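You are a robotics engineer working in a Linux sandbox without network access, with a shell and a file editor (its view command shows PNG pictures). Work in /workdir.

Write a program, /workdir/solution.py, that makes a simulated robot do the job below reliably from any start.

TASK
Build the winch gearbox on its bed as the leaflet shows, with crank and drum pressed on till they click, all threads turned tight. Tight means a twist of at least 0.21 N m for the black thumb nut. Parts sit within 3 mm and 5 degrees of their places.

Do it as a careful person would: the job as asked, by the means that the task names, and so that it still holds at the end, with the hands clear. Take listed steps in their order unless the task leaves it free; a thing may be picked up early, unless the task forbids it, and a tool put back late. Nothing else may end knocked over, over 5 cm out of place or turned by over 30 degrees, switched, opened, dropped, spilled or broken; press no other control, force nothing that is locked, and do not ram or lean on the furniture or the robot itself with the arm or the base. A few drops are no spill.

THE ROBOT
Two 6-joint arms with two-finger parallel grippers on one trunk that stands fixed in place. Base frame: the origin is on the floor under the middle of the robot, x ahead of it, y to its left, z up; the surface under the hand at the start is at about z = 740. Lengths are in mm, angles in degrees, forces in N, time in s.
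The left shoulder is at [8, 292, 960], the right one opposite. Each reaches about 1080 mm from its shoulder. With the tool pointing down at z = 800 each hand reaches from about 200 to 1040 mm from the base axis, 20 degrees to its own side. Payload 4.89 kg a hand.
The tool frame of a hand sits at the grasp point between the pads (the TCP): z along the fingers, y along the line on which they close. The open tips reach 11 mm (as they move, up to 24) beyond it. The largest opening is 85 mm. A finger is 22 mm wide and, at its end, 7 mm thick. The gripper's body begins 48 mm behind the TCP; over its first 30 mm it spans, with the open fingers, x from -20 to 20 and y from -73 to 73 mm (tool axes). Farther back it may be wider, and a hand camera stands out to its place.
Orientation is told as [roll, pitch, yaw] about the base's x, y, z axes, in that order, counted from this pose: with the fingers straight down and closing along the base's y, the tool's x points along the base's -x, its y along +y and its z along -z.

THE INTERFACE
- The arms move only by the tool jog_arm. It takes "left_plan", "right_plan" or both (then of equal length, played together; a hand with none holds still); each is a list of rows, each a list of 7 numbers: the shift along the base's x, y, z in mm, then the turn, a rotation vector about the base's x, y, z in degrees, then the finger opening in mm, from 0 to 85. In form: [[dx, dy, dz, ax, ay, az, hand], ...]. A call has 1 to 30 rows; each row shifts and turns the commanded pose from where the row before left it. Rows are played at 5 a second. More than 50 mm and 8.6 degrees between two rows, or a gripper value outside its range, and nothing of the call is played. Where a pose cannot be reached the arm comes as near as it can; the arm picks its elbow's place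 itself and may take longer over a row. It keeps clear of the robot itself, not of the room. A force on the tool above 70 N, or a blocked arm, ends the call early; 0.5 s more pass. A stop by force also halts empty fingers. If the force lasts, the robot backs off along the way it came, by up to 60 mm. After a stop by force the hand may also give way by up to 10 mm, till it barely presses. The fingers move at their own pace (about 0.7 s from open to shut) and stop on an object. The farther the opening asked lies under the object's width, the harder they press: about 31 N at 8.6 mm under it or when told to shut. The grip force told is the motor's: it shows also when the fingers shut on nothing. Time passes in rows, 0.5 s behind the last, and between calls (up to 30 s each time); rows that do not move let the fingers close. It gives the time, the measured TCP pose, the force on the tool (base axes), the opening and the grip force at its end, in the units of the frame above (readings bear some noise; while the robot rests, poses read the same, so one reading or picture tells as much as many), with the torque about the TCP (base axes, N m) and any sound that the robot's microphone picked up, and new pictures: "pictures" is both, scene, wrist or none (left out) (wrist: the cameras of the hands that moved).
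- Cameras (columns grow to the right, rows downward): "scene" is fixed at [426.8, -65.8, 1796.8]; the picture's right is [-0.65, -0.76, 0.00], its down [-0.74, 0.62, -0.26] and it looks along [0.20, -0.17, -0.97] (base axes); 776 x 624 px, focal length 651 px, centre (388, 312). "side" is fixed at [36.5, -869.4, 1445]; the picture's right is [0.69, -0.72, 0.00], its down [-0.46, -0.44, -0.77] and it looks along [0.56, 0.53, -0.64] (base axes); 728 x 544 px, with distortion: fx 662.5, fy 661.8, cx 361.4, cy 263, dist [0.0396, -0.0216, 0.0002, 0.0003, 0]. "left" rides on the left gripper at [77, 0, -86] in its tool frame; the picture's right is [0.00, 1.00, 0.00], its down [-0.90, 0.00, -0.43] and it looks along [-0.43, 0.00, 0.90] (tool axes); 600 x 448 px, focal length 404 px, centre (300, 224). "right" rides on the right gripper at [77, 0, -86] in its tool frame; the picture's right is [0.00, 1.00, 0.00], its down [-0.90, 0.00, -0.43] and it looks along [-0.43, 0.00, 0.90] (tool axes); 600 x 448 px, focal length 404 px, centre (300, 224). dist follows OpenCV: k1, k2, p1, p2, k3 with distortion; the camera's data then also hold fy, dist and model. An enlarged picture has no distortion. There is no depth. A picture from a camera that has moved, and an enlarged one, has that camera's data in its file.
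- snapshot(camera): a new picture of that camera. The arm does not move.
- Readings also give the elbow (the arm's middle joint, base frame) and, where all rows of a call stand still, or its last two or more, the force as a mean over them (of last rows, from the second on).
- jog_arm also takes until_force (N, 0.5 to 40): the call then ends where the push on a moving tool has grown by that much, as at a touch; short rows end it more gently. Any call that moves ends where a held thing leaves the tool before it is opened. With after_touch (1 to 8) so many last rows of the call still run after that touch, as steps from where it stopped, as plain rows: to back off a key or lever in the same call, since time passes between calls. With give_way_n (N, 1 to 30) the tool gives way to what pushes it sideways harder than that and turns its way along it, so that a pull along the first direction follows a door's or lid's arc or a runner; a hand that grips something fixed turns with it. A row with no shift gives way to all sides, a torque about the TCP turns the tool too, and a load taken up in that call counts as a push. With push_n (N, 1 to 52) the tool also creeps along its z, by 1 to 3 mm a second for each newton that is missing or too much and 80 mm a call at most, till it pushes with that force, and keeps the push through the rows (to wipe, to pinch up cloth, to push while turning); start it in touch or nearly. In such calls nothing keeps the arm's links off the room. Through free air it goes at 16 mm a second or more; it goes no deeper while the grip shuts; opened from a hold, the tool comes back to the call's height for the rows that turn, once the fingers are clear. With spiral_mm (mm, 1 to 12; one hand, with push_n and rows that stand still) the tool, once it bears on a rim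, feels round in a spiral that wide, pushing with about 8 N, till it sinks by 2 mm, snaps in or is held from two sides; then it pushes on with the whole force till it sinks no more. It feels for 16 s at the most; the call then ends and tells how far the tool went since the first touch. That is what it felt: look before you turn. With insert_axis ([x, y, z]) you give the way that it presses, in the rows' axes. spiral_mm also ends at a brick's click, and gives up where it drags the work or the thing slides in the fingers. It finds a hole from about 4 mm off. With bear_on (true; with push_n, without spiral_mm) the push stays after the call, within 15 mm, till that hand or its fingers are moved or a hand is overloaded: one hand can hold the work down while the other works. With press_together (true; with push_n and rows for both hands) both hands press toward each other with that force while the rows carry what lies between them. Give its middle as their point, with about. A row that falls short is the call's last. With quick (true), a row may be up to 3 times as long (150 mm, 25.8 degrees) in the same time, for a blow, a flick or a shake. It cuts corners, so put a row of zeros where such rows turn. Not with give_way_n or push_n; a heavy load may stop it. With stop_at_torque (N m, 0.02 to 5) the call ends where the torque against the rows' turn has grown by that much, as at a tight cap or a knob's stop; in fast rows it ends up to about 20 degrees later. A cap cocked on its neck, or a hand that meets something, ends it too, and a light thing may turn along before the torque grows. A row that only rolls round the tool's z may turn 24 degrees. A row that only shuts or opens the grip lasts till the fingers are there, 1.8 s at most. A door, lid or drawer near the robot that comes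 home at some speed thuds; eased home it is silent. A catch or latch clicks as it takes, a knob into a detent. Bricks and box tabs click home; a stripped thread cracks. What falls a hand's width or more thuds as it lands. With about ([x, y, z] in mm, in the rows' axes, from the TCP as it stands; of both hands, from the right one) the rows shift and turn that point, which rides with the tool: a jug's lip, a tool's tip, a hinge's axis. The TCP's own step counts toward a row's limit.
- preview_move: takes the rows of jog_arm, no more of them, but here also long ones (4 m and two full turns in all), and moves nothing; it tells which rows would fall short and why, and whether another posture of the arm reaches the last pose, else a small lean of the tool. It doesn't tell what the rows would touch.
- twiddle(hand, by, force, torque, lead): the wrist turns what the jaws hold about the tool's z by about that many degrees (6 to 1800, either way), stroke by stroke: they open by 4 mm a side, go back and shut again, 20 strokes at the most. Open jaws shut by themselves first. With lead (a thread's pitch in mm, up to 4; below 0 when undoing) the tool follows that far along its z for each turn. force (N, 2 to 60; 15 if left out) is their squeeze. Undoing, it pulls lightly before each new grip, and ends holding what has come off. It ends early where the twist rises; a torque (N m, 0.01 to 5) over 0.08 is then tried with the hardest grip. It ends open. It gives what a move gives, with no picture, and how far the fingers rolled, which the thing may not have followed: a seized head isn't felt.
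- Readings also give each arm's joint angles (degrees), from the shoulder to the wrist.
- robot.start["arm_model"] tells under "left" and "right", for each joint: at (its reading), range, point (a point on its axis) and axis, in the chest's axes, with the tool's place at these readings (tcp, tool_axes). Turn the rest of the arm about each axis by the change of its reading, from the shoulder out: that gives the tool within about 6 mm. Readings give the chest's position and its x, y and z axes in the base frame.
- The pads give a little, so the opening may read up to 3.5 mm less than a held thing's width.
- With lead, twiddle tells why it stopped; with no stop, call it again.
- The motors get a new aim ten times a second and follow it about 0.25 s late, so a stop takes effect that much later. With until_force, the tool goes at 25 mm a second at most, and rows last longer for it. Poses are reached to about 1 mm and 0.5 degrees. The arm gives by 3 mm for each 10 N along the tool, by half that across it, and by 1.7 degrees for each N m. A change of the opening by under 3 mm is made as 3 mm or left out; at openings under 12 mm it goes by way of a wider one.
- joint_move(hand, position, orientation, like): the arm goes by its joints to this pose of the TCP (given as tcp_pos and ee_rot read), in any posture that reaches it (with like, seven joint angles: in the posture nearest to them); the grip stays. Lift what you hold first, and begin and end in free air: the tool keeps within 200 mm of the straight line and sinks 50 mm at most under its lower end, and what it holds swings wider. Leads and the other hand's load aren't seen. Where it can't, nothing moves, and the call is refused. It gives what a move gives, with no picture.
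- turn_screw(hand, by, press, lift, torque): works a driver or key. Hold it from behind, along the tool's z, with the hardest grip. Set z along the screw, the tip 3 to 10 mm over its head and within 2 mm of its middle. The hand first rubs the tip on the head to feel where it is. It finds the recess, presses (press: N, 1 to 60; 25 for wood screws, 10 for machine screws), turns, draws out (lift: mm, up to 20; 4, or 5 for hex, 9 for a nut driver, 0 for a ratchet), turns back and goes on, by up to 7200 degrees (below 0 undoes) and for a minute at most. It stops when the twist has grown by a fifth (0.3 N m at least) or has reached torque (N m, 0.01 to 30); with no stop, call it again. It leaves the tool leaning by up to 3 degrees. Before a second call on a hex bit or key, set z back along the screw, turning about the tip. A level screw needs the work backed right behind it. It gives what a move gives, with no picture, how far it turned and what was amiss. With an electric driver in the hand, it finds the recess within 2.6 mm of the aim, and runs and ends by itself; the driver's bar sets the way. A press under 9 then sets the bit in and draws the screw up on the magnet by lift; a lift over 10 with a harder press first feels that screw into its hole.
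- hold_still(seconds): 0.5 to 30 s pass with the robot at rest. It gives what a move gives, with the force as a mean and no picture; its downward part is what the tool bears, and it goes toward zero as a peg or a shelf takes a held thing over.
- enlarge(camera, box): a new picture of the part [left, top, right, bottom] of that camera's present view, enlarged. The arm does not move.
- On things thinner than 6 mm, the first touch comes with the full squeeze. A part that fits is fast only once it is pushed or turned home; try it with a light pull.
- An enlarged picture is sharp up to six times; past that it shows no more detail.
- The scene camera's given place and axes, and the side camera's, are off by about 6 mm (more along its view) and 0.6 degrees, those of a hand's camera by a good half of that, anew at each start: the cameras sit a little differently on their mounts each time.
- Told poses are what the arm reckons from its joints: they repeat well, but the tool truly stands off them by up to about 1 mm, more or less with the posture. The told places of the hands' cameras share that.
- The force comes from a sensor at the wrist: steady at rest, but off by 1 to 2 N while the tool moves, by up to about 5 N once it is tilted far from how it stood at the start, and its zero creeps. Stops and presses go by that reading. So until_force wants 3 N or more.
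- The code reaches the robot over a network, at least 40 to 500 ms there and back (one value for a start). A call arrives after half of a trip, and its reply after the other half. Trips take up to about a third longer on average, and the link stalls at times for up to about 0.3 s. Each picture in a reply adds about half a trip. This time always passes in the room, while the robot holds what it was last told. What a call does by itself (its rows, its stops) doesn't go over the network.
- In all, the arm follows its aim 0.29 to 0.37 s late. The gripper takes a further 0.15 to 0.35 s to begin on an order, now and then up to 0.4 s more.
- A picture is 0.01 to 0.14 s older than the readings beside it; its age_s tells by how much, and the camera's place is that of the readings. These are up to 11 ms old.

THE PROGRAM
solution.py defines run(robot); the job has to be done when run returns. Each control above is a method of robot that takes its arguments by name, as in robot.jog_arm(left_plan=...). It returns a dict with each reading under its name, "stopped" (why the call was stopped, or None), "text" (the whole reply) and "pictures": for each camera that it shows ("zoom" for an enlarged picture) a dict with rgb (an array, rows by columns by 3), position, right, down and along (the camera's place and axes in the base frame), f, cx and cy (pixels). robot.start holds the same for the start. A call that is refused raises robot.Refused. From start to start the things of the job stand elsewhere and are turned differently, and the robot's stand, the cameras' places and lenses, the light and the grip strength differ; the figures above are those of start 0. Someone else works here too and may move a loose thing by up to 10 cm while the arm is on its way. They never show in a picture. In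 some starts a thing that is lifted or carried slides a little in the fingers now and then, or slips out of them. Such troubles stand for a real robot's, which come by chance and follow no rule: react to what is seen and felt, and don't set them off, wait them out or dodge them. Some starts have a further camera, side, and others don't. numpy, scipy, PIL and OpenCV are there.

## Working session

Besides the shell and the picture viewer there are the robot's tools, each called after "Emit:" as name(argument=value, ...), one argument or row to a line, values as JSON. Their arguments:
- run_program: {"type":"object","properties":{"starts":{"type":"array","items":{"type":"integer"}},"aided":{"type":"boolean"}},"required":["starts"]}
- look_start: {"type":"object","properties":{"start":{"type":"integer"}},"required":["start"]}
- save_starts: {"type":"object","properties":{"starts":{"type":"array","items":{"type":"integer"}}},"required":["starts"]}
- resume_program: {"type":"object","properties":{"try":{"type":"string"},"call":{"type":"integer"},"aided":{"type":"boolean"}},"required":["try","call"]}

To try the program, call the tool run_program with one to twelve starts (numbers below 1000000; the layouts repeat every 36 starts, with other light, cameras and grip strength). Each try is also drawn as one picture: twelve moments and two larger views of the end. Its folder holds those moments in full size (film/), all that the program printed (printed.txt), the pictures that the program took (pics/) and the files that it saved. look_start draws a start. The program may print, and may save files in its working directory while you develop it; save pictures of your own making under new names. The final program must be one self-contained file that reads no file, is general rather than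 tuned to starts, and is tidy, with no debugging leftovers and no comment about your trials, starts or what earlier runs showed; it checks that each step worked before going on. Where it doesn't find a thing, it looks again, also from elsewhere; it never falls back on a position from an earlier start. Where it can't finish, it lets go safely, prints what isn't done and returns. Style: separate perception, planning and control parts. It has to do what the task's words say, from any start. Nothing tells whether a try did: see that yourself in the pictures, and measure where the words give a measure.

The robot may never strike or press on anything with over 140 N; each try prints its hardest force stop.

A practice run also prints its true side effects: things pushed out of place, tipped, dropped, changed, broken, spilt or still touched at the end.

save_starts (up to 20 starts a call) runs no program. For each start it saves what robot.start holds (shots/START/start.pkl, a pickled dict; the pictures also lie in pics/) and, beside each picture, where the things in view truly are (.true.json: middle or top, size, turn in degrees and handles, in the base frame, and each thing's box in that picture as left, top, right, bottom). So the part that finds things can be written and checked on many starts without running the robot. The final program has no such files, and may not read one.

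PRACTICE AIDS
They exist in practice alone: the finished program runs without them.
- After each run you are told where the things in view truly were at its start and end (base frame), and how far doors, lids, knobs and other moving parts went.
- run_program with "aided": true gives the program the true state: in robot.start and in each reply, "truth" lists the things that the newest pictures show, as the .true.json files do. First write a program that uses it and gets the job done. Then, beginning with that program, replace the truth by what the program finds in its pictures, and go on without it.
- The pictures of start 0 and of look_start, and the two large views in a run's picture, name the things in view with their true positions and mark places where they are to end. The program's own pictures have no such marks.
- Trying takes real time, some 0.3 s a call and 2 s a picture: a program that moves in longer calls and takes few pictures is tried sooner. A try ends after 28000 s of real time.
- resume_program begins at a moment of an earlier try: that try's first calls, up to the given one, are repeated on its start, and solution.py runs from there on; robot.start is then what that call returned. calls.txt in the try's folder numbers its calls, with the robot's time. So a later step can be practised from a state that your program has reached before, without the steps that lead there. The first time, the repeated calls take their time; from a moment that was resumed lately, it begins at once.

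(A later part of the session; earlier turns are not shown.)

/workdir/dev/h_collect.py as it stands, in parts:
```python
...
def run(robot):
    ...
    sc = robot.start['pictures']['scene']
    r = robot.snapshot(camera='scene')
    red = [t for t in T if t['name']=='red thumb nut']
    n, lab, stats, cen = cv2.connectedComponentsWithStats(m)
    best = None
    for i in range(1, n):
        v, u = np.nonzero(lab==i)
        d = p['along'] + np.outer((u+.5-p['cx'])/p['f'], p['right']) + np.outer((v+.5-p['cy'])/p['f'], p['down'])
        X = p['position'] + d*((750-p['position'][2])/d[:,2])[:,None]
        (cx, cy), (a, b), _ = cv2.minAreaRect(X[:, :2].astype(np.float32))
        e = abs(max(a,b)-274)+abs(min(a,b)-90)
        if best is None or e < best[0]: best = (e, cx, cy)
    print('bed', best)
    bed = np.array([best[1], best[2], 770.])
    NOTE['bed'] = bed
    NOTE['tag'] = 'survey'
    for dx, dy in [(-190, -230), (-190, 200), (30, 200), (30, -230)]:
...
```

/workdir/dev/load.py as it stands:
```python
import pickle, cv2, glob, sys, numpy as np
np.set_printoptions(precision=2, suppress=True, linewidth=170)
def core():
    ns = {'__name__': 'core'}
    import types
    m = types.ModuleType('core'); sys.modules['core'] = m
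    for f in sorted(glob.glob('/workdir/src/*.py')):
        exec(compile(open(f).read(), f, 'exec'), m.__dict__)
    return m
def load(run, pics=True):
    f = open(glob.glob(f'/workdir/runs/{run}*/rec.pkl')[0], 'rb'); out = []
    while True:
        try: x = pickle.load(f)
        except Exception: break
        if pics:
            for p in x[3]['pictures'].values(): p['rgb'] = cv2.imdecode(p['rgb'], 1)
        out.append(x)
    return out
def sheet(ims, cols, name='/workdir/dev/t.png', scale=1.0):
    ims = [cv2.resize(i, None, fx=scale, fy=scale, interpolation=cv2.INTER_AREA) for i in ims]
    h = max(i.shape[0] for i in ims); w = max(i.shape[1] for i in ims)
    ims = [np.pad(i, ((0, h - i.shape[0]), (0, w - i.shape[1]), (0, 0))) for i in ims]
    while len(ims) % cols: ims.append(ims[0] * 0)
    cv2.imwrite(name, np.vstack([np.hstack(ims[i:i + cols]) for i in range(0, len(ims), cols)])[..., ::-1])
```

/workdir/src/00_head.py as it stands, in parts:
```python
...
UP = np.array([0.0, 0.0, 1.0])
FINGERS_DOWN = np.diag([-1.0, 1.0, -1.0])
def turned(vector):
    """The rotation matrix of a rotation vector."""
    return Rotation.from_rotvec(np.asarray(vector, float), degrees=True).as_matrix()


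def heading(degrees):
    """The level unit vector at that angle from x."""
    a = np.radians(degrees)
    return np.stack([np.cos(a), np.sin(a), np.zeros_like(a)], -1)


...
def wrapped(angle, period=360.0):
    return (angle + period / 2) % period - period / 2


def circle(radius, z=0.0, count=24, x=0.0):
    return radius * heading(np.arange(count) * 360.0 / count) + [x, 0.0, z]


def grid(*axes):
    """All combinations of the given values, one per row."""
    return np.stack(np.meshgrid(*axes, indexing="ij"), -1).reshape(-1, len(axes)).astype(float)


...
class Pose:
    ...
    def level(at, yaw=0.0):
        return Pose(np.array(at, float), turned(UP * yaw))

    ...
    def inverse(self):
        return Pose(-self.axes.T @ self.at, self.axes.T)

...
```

View /workdir/dev/t.png

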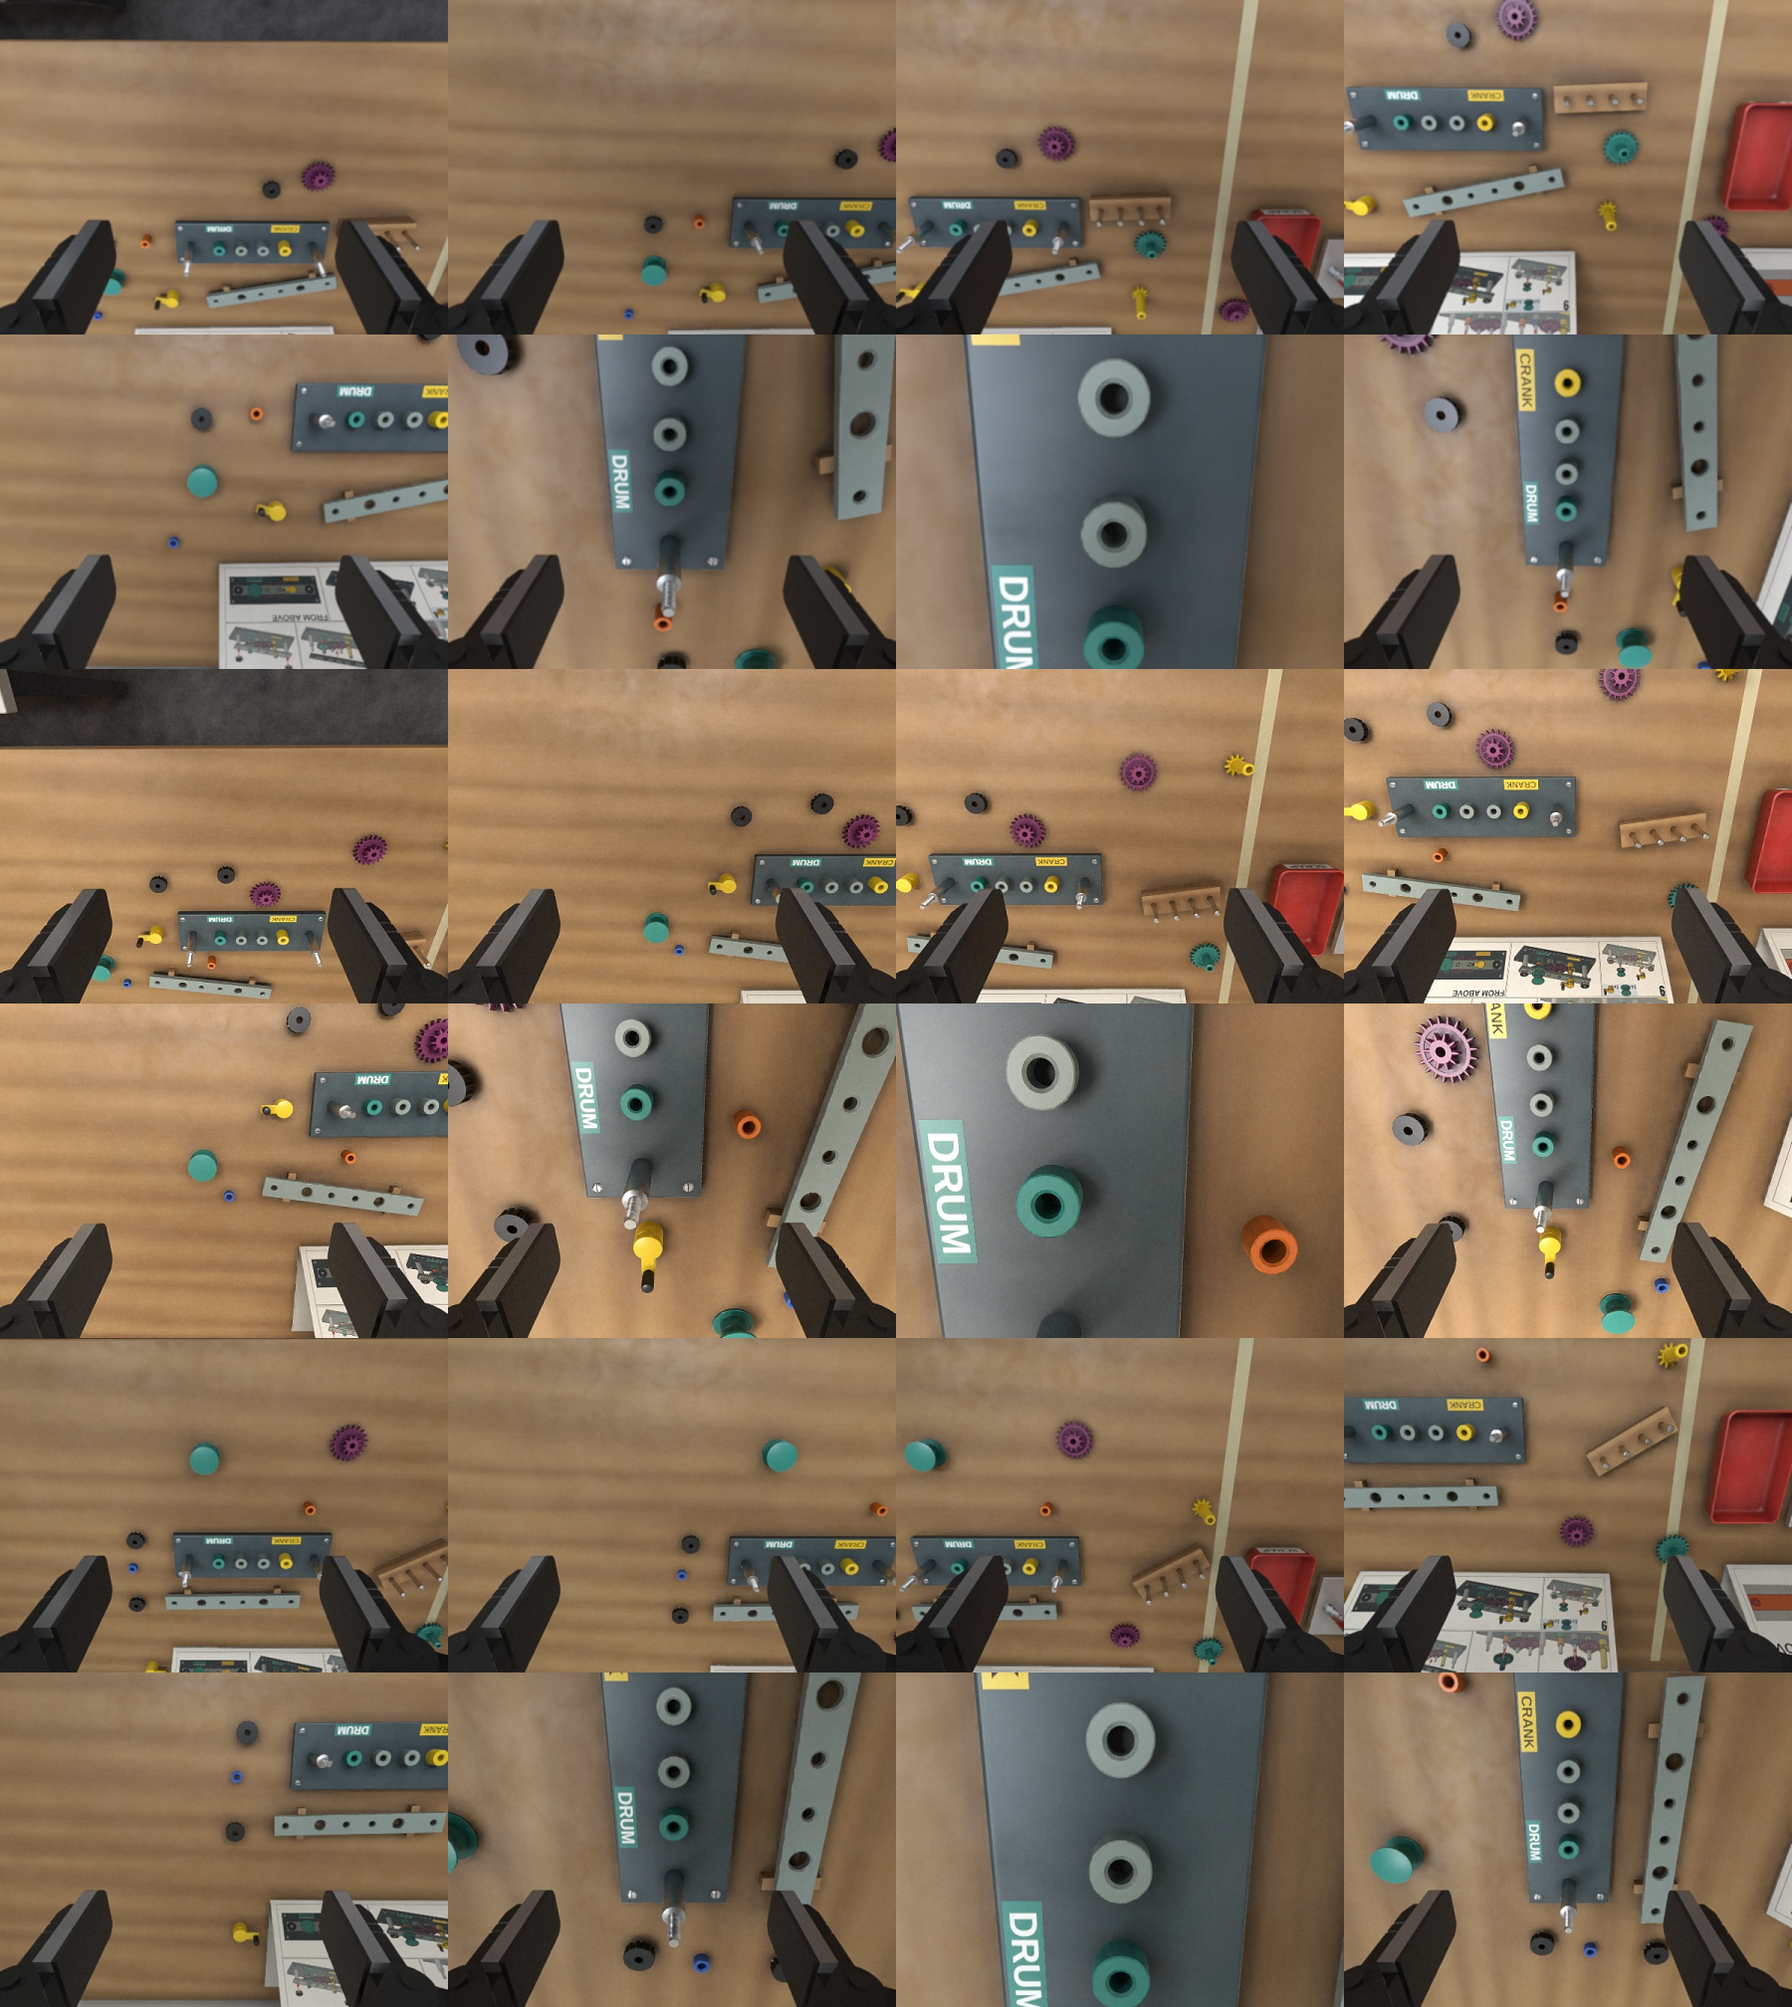

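```bash
cd /workdir && cat > src/20_views.py <<'EOF'
# ======================================================================================
# Perception: pictures
# ======================================================================================

WOOD = np.array([140.0, 108.0, 72.0])


def camera_pose(picture):
    axes = np.column_stack([picture["right"], picture["down"], picture["along"]])
    return Pose(np.array(picture["position"], float), Rotation.from_matrix(axes).as_matrix())


def white_balance(rgb):
    """Gains that give the bench top in this picture its known colour."""
    hue, sat, val = cv2.split(cv2.cvtColor(rgb.astype(np.float32) / 255, cv2.COLOR_RGB2HSV))
    wood = (hue > 12) & (hue < 55) & (sat > 0.18) & (sat < 0.7) & (val > 0.2)
    return WOOD / np.median(rgb[wood], 0) if wood.mean() > 0.03 else np.ones(3)


def band(values, low, high, soft):
    """1 between low and high, fading to 0 over the given width at both ends."""
    return np.clip(np.minimum(values - low, high - values) / soft + 0.5, 0, 1)


class View:
    """A picture with the pose of its camera. `hidden` holds convex bodies that block it."""

    def __init__(self, picture, camera, gains, hidden=()):
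        self.camera = camera
        self.focal = np.array([picture["f"], picture.get("fy", picture["f"])])
        self.centre = np.array([picture["cx"], picture["cy"]]) - 0.5
        self.rgb = picture["rgb"].astype(np.float32) * np.float32(gains / 255)
        self.shape = self.rgb.shape[:2]
        self.clear = 1 - self.outline(hidden).astype(np.float32)
        self._maps = {}

    def project(self, points):
        local = (np.asarray(points, float) - self.camera.at) @ self.camera.axes
        return local[..., :2] / np.maximum(local[..., 2:], 1.0) * self.focal + self.centre

    def on_plane(self, pixels, z):
        flat = (np.asarray(pixels, float) - self.centre) / self.focal
        rays = np.concatenate([flat, np.ones_like(flat[..., :1])], -1) @ self.camera.axes.T
        return self.camera.at + rays * (z - self.camera.at[2]) / rays[..., 2:]

    def scale(self, point):
        """Pixels per mm at that place."""
        return self.focal[0] / max((point - self.camera.at) @ self.camera.axes[:, 2], 1.0)

    def sample(self, image, points):
        pixels = self.project(points).astype(np.float32)
        rows = pixels.reshape(-1, pixels.shape[-2], 2)
        values = np.concatenate([cv2.remap(image, rows[k:k + 30000], None, cv2.INTER_LINEAR)
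                                 for k in range(0, len(rows), 30000)])
        return values.reshape(pixels.shape[:-1] + image.shape[2:])

    def outline(self, bodies, window=None):
        """The mask of convex bodies, in the whole picture or in [left, top, right, bottom]."""
        left, top, right, bottom = window or (0, 0, self.shape[1], self.shape[0])
        mask = np.zeros((bottom - top, right - left), np.uint8)
        for body in bodies:
            pixels = np.clip(self.project(body) - [left, top], -2e4, 2e4)
            cv2.fillConvexPoly(mask, cv2.convexHull(np.round(pixels * 16).astype(np.int32)), 1, shift=4)
        return mask

    def smooth(self, sigma):
        """The picture's square root, blurred by so many pixels."""
        key = round(max(sigma, 0.6), 1)
        if key not in self._maps:
            self._maps[key] = cv2.GaussianBlur(np.sqrt(self.rgb), (0, 0), key)
        return self._maps[key]

    def colour(self, name):
        """How much each pixel looks like that colour, from 0 to 1."""
        if name not in self._maps:
            hue, sat, val = cv2.split(cv2.cvtColor(cv2.GaussianBlur(self.rgb, (0, 0), 0.7), cv2.COLOR_RGB2HSV))
            total = np.zeros(self.shape, np.float32)
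            for middle, spread, sats, vals in COLOURS[name]:
                total = np.maximum(total, band(wrapped(hue - middle), -spread, spread, 6)
                                   * band(sat, *sats, 0.06) * band(val, *vals, 0.05))
            self._maps[name] = total.astype(np.float32)
        return self._maps[name]


def climb(score, start, steps, rounds=4, reach=2):
    """Coarse-to-fine search for the values with the best score, which takes rows of values."""
    best, steps = np.array(start, float), np.array(steps, float)
    offsets = grid(*[np.arange(-reach, reach + 1) if step else [0] for step in steps])
    for _ in range(rounds):
        for _ in range(4):
            tried = best + offsets * steps
            scores = score(tried)
            winner = np.argmax(scores)
            best = tried[winner]
            if np.abs(offsets[winner]).max() < reach:
                break
        steps = steps / 2
    return best, float(scores[winner])


def level_moves(points, values):
    """The points, turned about z and shifted by each row [x, y, z, yaw]."""
    along, across = heading(values[:, 3]), heading(values[:, 3] + 90)
    return (values[:, None, :3] + points[:, :1] * along[:, None] + points[:, 1:2] * across[:, None]
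            + points[:, 2:] * UP)


# ======================================================================================
# Perception: fitting round edges
# ======================================================================================

def ring_edges(rings, count=36):
    """Points on level rings (x, z, radius), and the direction across the edge at each."""
    points = np.vstack([circle(radius, z, count, x) for x, z, radius in rings])
    return points, np.tile(circle(1.0, count=count), (len(rings), 1))


def edge_contrast(view, points, normals, moves, width):
    """The colour step across each edge point, for each placing of the points by `moves`."""
    outer, inner = moves(points + width * normals), moves(points - width * normals)
    image = view.smooth(0.6 * width * view.scale(outer[0, 0]))
    step = np.linalg.norm(view.sample(image, outer) - view.sample(image, inner), axis=-1)
    return step * (view.sample(view.clear, outer) > 0.99) * (view.sample(view.clear, inner) > 0.99)


def edge_score(view, points, normals, moves, width):
    return np.sqrt(edge_contrast(view, points, normals, moves, width) + 0.01).mean(-1)


def edge_support(view, points, normals, moves):
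    """The share of edge points at which the picture has its strongest step close by."""
    shifts = np.arange(-3, 4) * max(0.3, 0.8 / view.scale(moves(points)[0, 0]))
    width = shifts[-1] / 3
    steps = np.array([edge_contrast(view, points + s * normals, normals, moves, width)[0] for s in shifts])
    return float(np.mean((np.abs(steps.argmax(0) - 3) <= 1) & (steps.max(0) > 0.025)))


def fit_rings(view, rings, guess, reach=3.0, swing=0.0):
    """Shifts (and turns, by up to `swing`) a level pose till its rings lie on edges.
    Gives the pose and how well the picture supports it."""
    points, normals = ring_edges(rings)
    values = np.append(guess.at, guess.yaw)

    def score(width):
        return lambda rows: edge_score(view, points, normals, lambda p: level_moves(p, rows), width)

    span = np.arange(-reach, reach + 0.01, 0.5)
    rows = values + grid(span, span, [0], np.linspace(-swing, swing, 7) if swing else [0])
    values = rows[np.argmax(score(0.5)(rows))]
    fine = max(0.25, 0.7 / view.scale(guess.at))
    values, _ = climb(score(fine), values, [0.25, 0.25, 0, swing / 6])
    support = edge_support(view, points, normals, lambda p: level_moves(p, values[None]))
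    return Pose.level(values[:3], values[3]), support
EOF
cat > dev/t_cal.py <<'EOF'
import sys; sys.path.insert(0,'dev')
from load import *
c=core(); globals().update({k:v for k,v in c.__dict__.items() if not k.startswith('__')})
RINGS=[(0,0,9.6),(0,0,5.5),(0,-1.3,4.2)]
BEDS={'0':(632,-350),'3_':(532,-250),'14':(832,-250),'21':(832,-250),'26':(732,-250),'32':(782,-250)}
import glob, pickle
out={}
for s in (0,3,14,21,26,32):
    f=open(f'runs/009_start{s}/rec.pkl','rb'); L=[]
    while True:
        try: L.append(pickle.load(f))
        except EOFError: break
    for x in L:
        for p in x[3]['pictures'].values(): p['rgb']=cv2.imdecode(p['rgb'],1)
    bed=np.array([*BEDS[str(s) if s!=3 else '3_'],770.])
    pics=[]; noms=[]
    for x in L:
        if 'right_tcp_pos' in x[3]: tool=Pose(np.array(x[3]['right_tcp_pos']),Rotation.from_euler('xyz',x[3]['right_ee_rot'],degrees=True).as_matrix()@FINGERS_DOWN)
        if x[4].get('tag')=='calib':
            for p in x[3]['pictures'].values():
                pics.append(p); n=tool.inverse()@camera_pose(p); noms.append(np.r_[n.at,Rotation.from_matrix(n.axes).as_euler('xyz',degrees=True)])
    print(s,'nominal',np.mean(noms,0),np.std(noms,0))
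    g=white_balance(pics[0]['rgb'])
    x=np.r_[np.zeros(6),bed,-90,38.5]
    for it in range(2):
        corr=Pose(x[:3],turned(x[3:6])); B=Pose.level(x[6:9],x[9]); obs=[]
        for p in pics:
            v=View(p,camera_pose(p)@corr,g)
            B2=B
            if it==0:
                B2,sup=fit_rings(v,[(k*38.5,z,r) for k in (-1.5,-.5,.5,1.5) for _,z,r in RINGS],B,reach=10)
            for k in (-1.5,-.5,.5,1.5):
                P,sup=fit_rings(v,RINGS,Pose.level(B2([k*38.5,0,0])),reach=2)
                if sup>.6: obs.append((p,k,v.project(P.at),sup,v.scale(P.at)))
        def res(x):
            corr=Pose(x[:3],turned(x[3:6])); B=Pose.level(x[6:9],x[9]); r=[]
            for p,k,uv,sup,sc in obs:
                cam=camera_pose(p)@corr; l=cam.inverse()(B([k*x[10],0,0]))
                r+=list((l[:2]/l[2]*p['f']+[p['cx']-.5,p['cy']-.5]-uv)/sc)
            return np.r_[r,x[:3]*.03,x[3:6]*.3]
        sol=least_squares(res,x,loss='soft_l1',f_scale=.3); x=sol.x
        print(' ',len(obs),x,'rms',np.sqrt(np.mean(sol.fun[:-6]**2)).round(3),'max',np.abs(sol.fun[:-6]).max().round(2),'sup',np.mean([o[3] for o in obs]).round(2))
    out[s]=x
pickle.dump(out,open('dev/cal009.pkl','wb'))
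EOF
time python3 dev/t_cal.py
```

```text
0 nominal [ 76.71  -0.17 -86.12 -25.48  -0.    89.94] [0.42 0.46 0.15 0.03 0.04 0.04]
  37 [   0.2    -0.4     3.07   -0.05   -0.29    0.13  632.45 -350.02  770.04  -90.04   38.13] rms 0.074 max 0.22 sup 0.65
  51 [   0.2    -0.26    2.87   -0.03   -0.28    0.11  632.46 -350.03  770.03  -90.01   38.15] rms 0.078 max 0.19 sup 0.69
3 nominal [ 76.99   0.24 -86.11 -25.48   0.01  90.08] [0.71 0.61 0.25 0.06 0.08 0.07]
  49 [   2.2    -2.39   -3.09   -0.16   -0.08    0.01  531.3  -249.01  769.08  -89.99   38.12] rms 0.122 max 0.3 sup 0.73
  46 [   2.21   -2.5    -2.97   -0.18   -0.08    0.01  531.31 -249.    769.11  -90.     38.1 ] rms 0.129 max 0.31 sup 0.71
14 nominal [ 76.72  -0.27 -86.13 -25.46   0.01  89.93] [0.77 0.7  0.18 0.05 0.04 0.05]
  8 [   5.55   -1.5     6.     -0.21   -0.13    0.08  831.91 -249.76  770.16  -89.91   37.81] rms 0.022 max 0.05 sup 0.66
  21 [   5.25   -1.56    5.05   -0.18   -0.09    0.16  832.1  -249.56  768.97  -89.97   38.15] rms 0.115 max 0.38 sup 0.71
21 nominal [ 76.85  -0.24 -86.02 -25.49   0.02  90.  ] [0.7  0.63 0.13 0.06 0.06 0.05]
  43 [   1.8     0.13    4.42    0.12   -0.07    0.28  831.27 -249.98  768.6   -90.05   38.18] rms 0.085 max 0.27 sup 0.69
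  48 [   1.77    0.12    4.37    0.12   -0.07    0.27  831.26 -249.98  768.51  -90.03   38.2 ] rms 0.088 max 0.3 sup 0.72
26 nominal [ 77.01   0.05 -86.16 -25.46   0.01  89.95] [0.5  0.46 0.2  0.04 0.06 0.03]
  48 [   3.78   -0.55   -0.44   -0.18   -0.22   -0.03  730.52 -249.69  770.35  -89.95   38.04] rms 0.09 max 0.29 sup 0.7
  48 [   3.75   -0.59   -0.38   -0.18   -0.21   -0.04  730.52 -249.68  770.37  -89.94   38.03] rms 0.087 max 0.27 sup 0.7
32 nominal [ 77.06   0.05 -86.   -25.5    0.02  90.  ] [0.53 0.52 0.16 0.04 0.03 0.03]
  7 [  -0.15   -0.71    5.78   -0.14   -0.14   -0.15  782.32 -250.    770.6   -90.04   38.23] rms 0.055 max 0.1 sup 0.65
  22 [  -1.69   -0.23    5.89   -0.03    0.29   -0.09  782.27 -250.06  770.89  -90.13   38.1 ] rms 0.115 max 0.33 sup 0.69
real	0m22.567s
user	0m21.336s
sys	0m1.866s
```

```bash
cd /workdir && cat > dev/t_geo.py <<'EOF'
import sys; sys.path.insert(0,'dev')
from load import *
c=core(); globals().update({k:v for k,v in c.__dict__.items() if not k.startswith('__')})
import pickle
from scipy.ndimage import maximum_filter
o=pickle.load(open('runs/007_start0/out.pkl','rb')); x=pickle.load(open('dev/cal009.pkl','rb'))[0]
corr=Pose(x[:3],turned(x[3:6]))
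P={'short spacer':((490,-681),10,4.3,9),'long spacer':((570,-562),20,4.3,9),'black thumb nut':((501,-624),14,4.3,16),'hand crank':((524.5,-432),22,11.5,13),
'string drum':((787,-590),28,21,22),'double gear':((481,-205),19,4.3,28),'drum gear':((743,-32),35,4.3,28),'crank pinion':((823,-28),55,4.3,16),'steel axle':((592,-49),65,2.8,5),'bed':((632.4,-369.1),30,5.5,11)}
for n,(xy,h,r,rmax) in P.items():
    vs=[View(o[k],camera_pose(o[k])@corr,np.ones(3)) for k in ([(n,0),(n,1)] if n!='bed' else [('bed',0,1),('bed',1,1)]) if k in o]
    cs=[fit_rings(v,[(0,0,r)],Pose.level([*xy,740+h]),reach=7 if 'gear' in n or 'pin' in n or 'axle' in n or 'crank' in n else 3)[0].at for v in vs]
    rs=np.arange(2,rmax,.1); zs=np.arange(-h-1,1.6,.2)
    nrm=circle(1.,count=48)
    tot=0
    for v,cc in zip(vs,cs):
        pts=(rs[:,None,None,None]*nrm[None,None]+zs[None,:,None,None]*UP+cc).reshape(-1,48,3)
        im=v.smooth(.1*v.scale(cc))
        st=np.linalg.norm(v.sample(im,pts+.15*nrm)-v.sample(im,pts-.15*nrm),axis=-1)
        tot=tot+np.sqrt(st+.01).mean(-1).reshape(len(rs),len(zs))
    pk=np.argwhere((tot==maximum_filter(tot,(9,9))))
    pk=sorted(pk,key=lambda k:-tot[tuple(k)])[:7]
    print(n,[cc.round(2) for cc in cs]); print('    ',' '.join(f'(r{rs[i]:.1f} z{zs[j]+h:.1f} s{tot[i,j]/len(vs):.2f})' for i,j in pk))
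EOF
python3 dev/t_geo.py
```

```text
short spacer [array([ 490.38, -680.75,  750.  ]), array([ 489.  , -680.53,  750.  ])]
     (r4.2 z10.0 s0.42) (r8.0 z10.4 s0.39) (r3.8 z8.0 s0.27) (r8.0 z1.4 s0.27) (r5.2 z11.0 s0.27) (r3.4 z6.2 s0.25) (r3.6 z4.0 s0.24)
long spacer [array([ 569.81, -562.69,  760.  ]), array([ 567.94, -562.59,  760.  ])]
     (r4.2 z20.0 s0.52) (r8.0 z20.6 s0.35) (r5.2 z21.0 s0.33) (r3.4 z16.6 s0.28) (r2.9 z14.6 s0.26) (r2.2 z17.2 s0.24) (r8.0 z1.8 s0.24)
black thumb nut [array([ 501.03, -624.5 ,  754.  ]), array([ 500.59, -624.31,  754.  ])]
     (r4.3 z14.0 s0.49) (r14.5 z14.0 s0.38) (r14.6 z4.0 s0.26) (r2.0 z12.6 s0.25) (r2.0 z4.4 s0.25) (r3.0 z14.8 s0.24) (r14.9 z5.6 s0.24)
hand crank [array([ 524.06, -432.  ,  762.  ]), array([ 523.81, -431.81,  762.  ])]
     (r11.7 z22.0 s0.35) (r12.0 z0.6 s0.26) (r12.1 z14.6 s0.22) (r12.0 z13.6 s0.22) (r9.7 z13.0 s0.20) (r9.3 z11.8 s0.20) (r12.6 z3.8 s0.19)
string drum [array([ 786.94, -590.12,  768.  ]), array([ 787.28, -589.84,  768.  ])]
     (r20.8 z28.0 s0.30) (r20.9 z2.6 s0.27) (r20.6 z29.4 s0.27) (r20.7 z25.4 s0.23) (r20.7 z0.4 s0.21) (r21.0 z5.0 s0.20) (r13.5 z14.2 s0.18)
double gear [array([ 481.72, -205.62,  759.  ]), array([ 481.28, -205.66,  759.  ])]
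     (r4.2 z19.0 s0.57) (r18.3 z8.0 s0.38) (r3.4 z15.2 s0.29) (r2.5 z12.0 s0.29) (r18.3 z6.0 s0.28) (r21.9 z7.6 s0.28) (r9.4 z18.4 s0.27)
drum gear [array([744.78, -37.84, 775.  ]), array([747.88, -37.84, 775.  ])]
     (r4.3 z35.0 s0.62) (r7.7 z33.4 s0.33) (r18.6 z7.8 s0.32) (r3.4 z31.2 s0.30) (r6.1 z35.0 s0.28) (r22.1 z7.4 s0.27) (r9.3 z6.8 s0.26)
crank pinion [array([828.25, -33.19, 795.  ])]
     (r4.4 z55.0 s0.48) (r7.8 z53.4 s0.38) (r6.3 z55.0 s0.32) (r5.4 z55.4 s0.29) (r9.7 z6.2 s0.25) (r3.9 z51.6 s0.25) (r7.8 z6.8 s0.25)
steel axle [array([593.56, -54.38, 805.  ]), array([592.5 , -53.84, 805.  ])]
     (r2.7 z65.0 s0.35) (r4.1 z63.8 s0.30) (r4.9 z23.2 s0.28) (r4.4 z65.8 s0.28) (r3.6 z65.4 s0.27) (r4.4 z29.8 s0.20) (r4.6 z32.0 s0.20)
bed [array([ 632.37, -369.1 ,  770.  ]), array([ 632.68, -368.79,  770.  ])]
     (r4.0 z28.8 s0.59) (r10.1 z29.4 s0.48) (r4.1 z24.6 s0.43) (r4.1 z23.2 s0.42) (r4.0 z31.4 s0.42) (r4.2 z18.6 s0.41) (r4.3 z7.2 s0.39)
```

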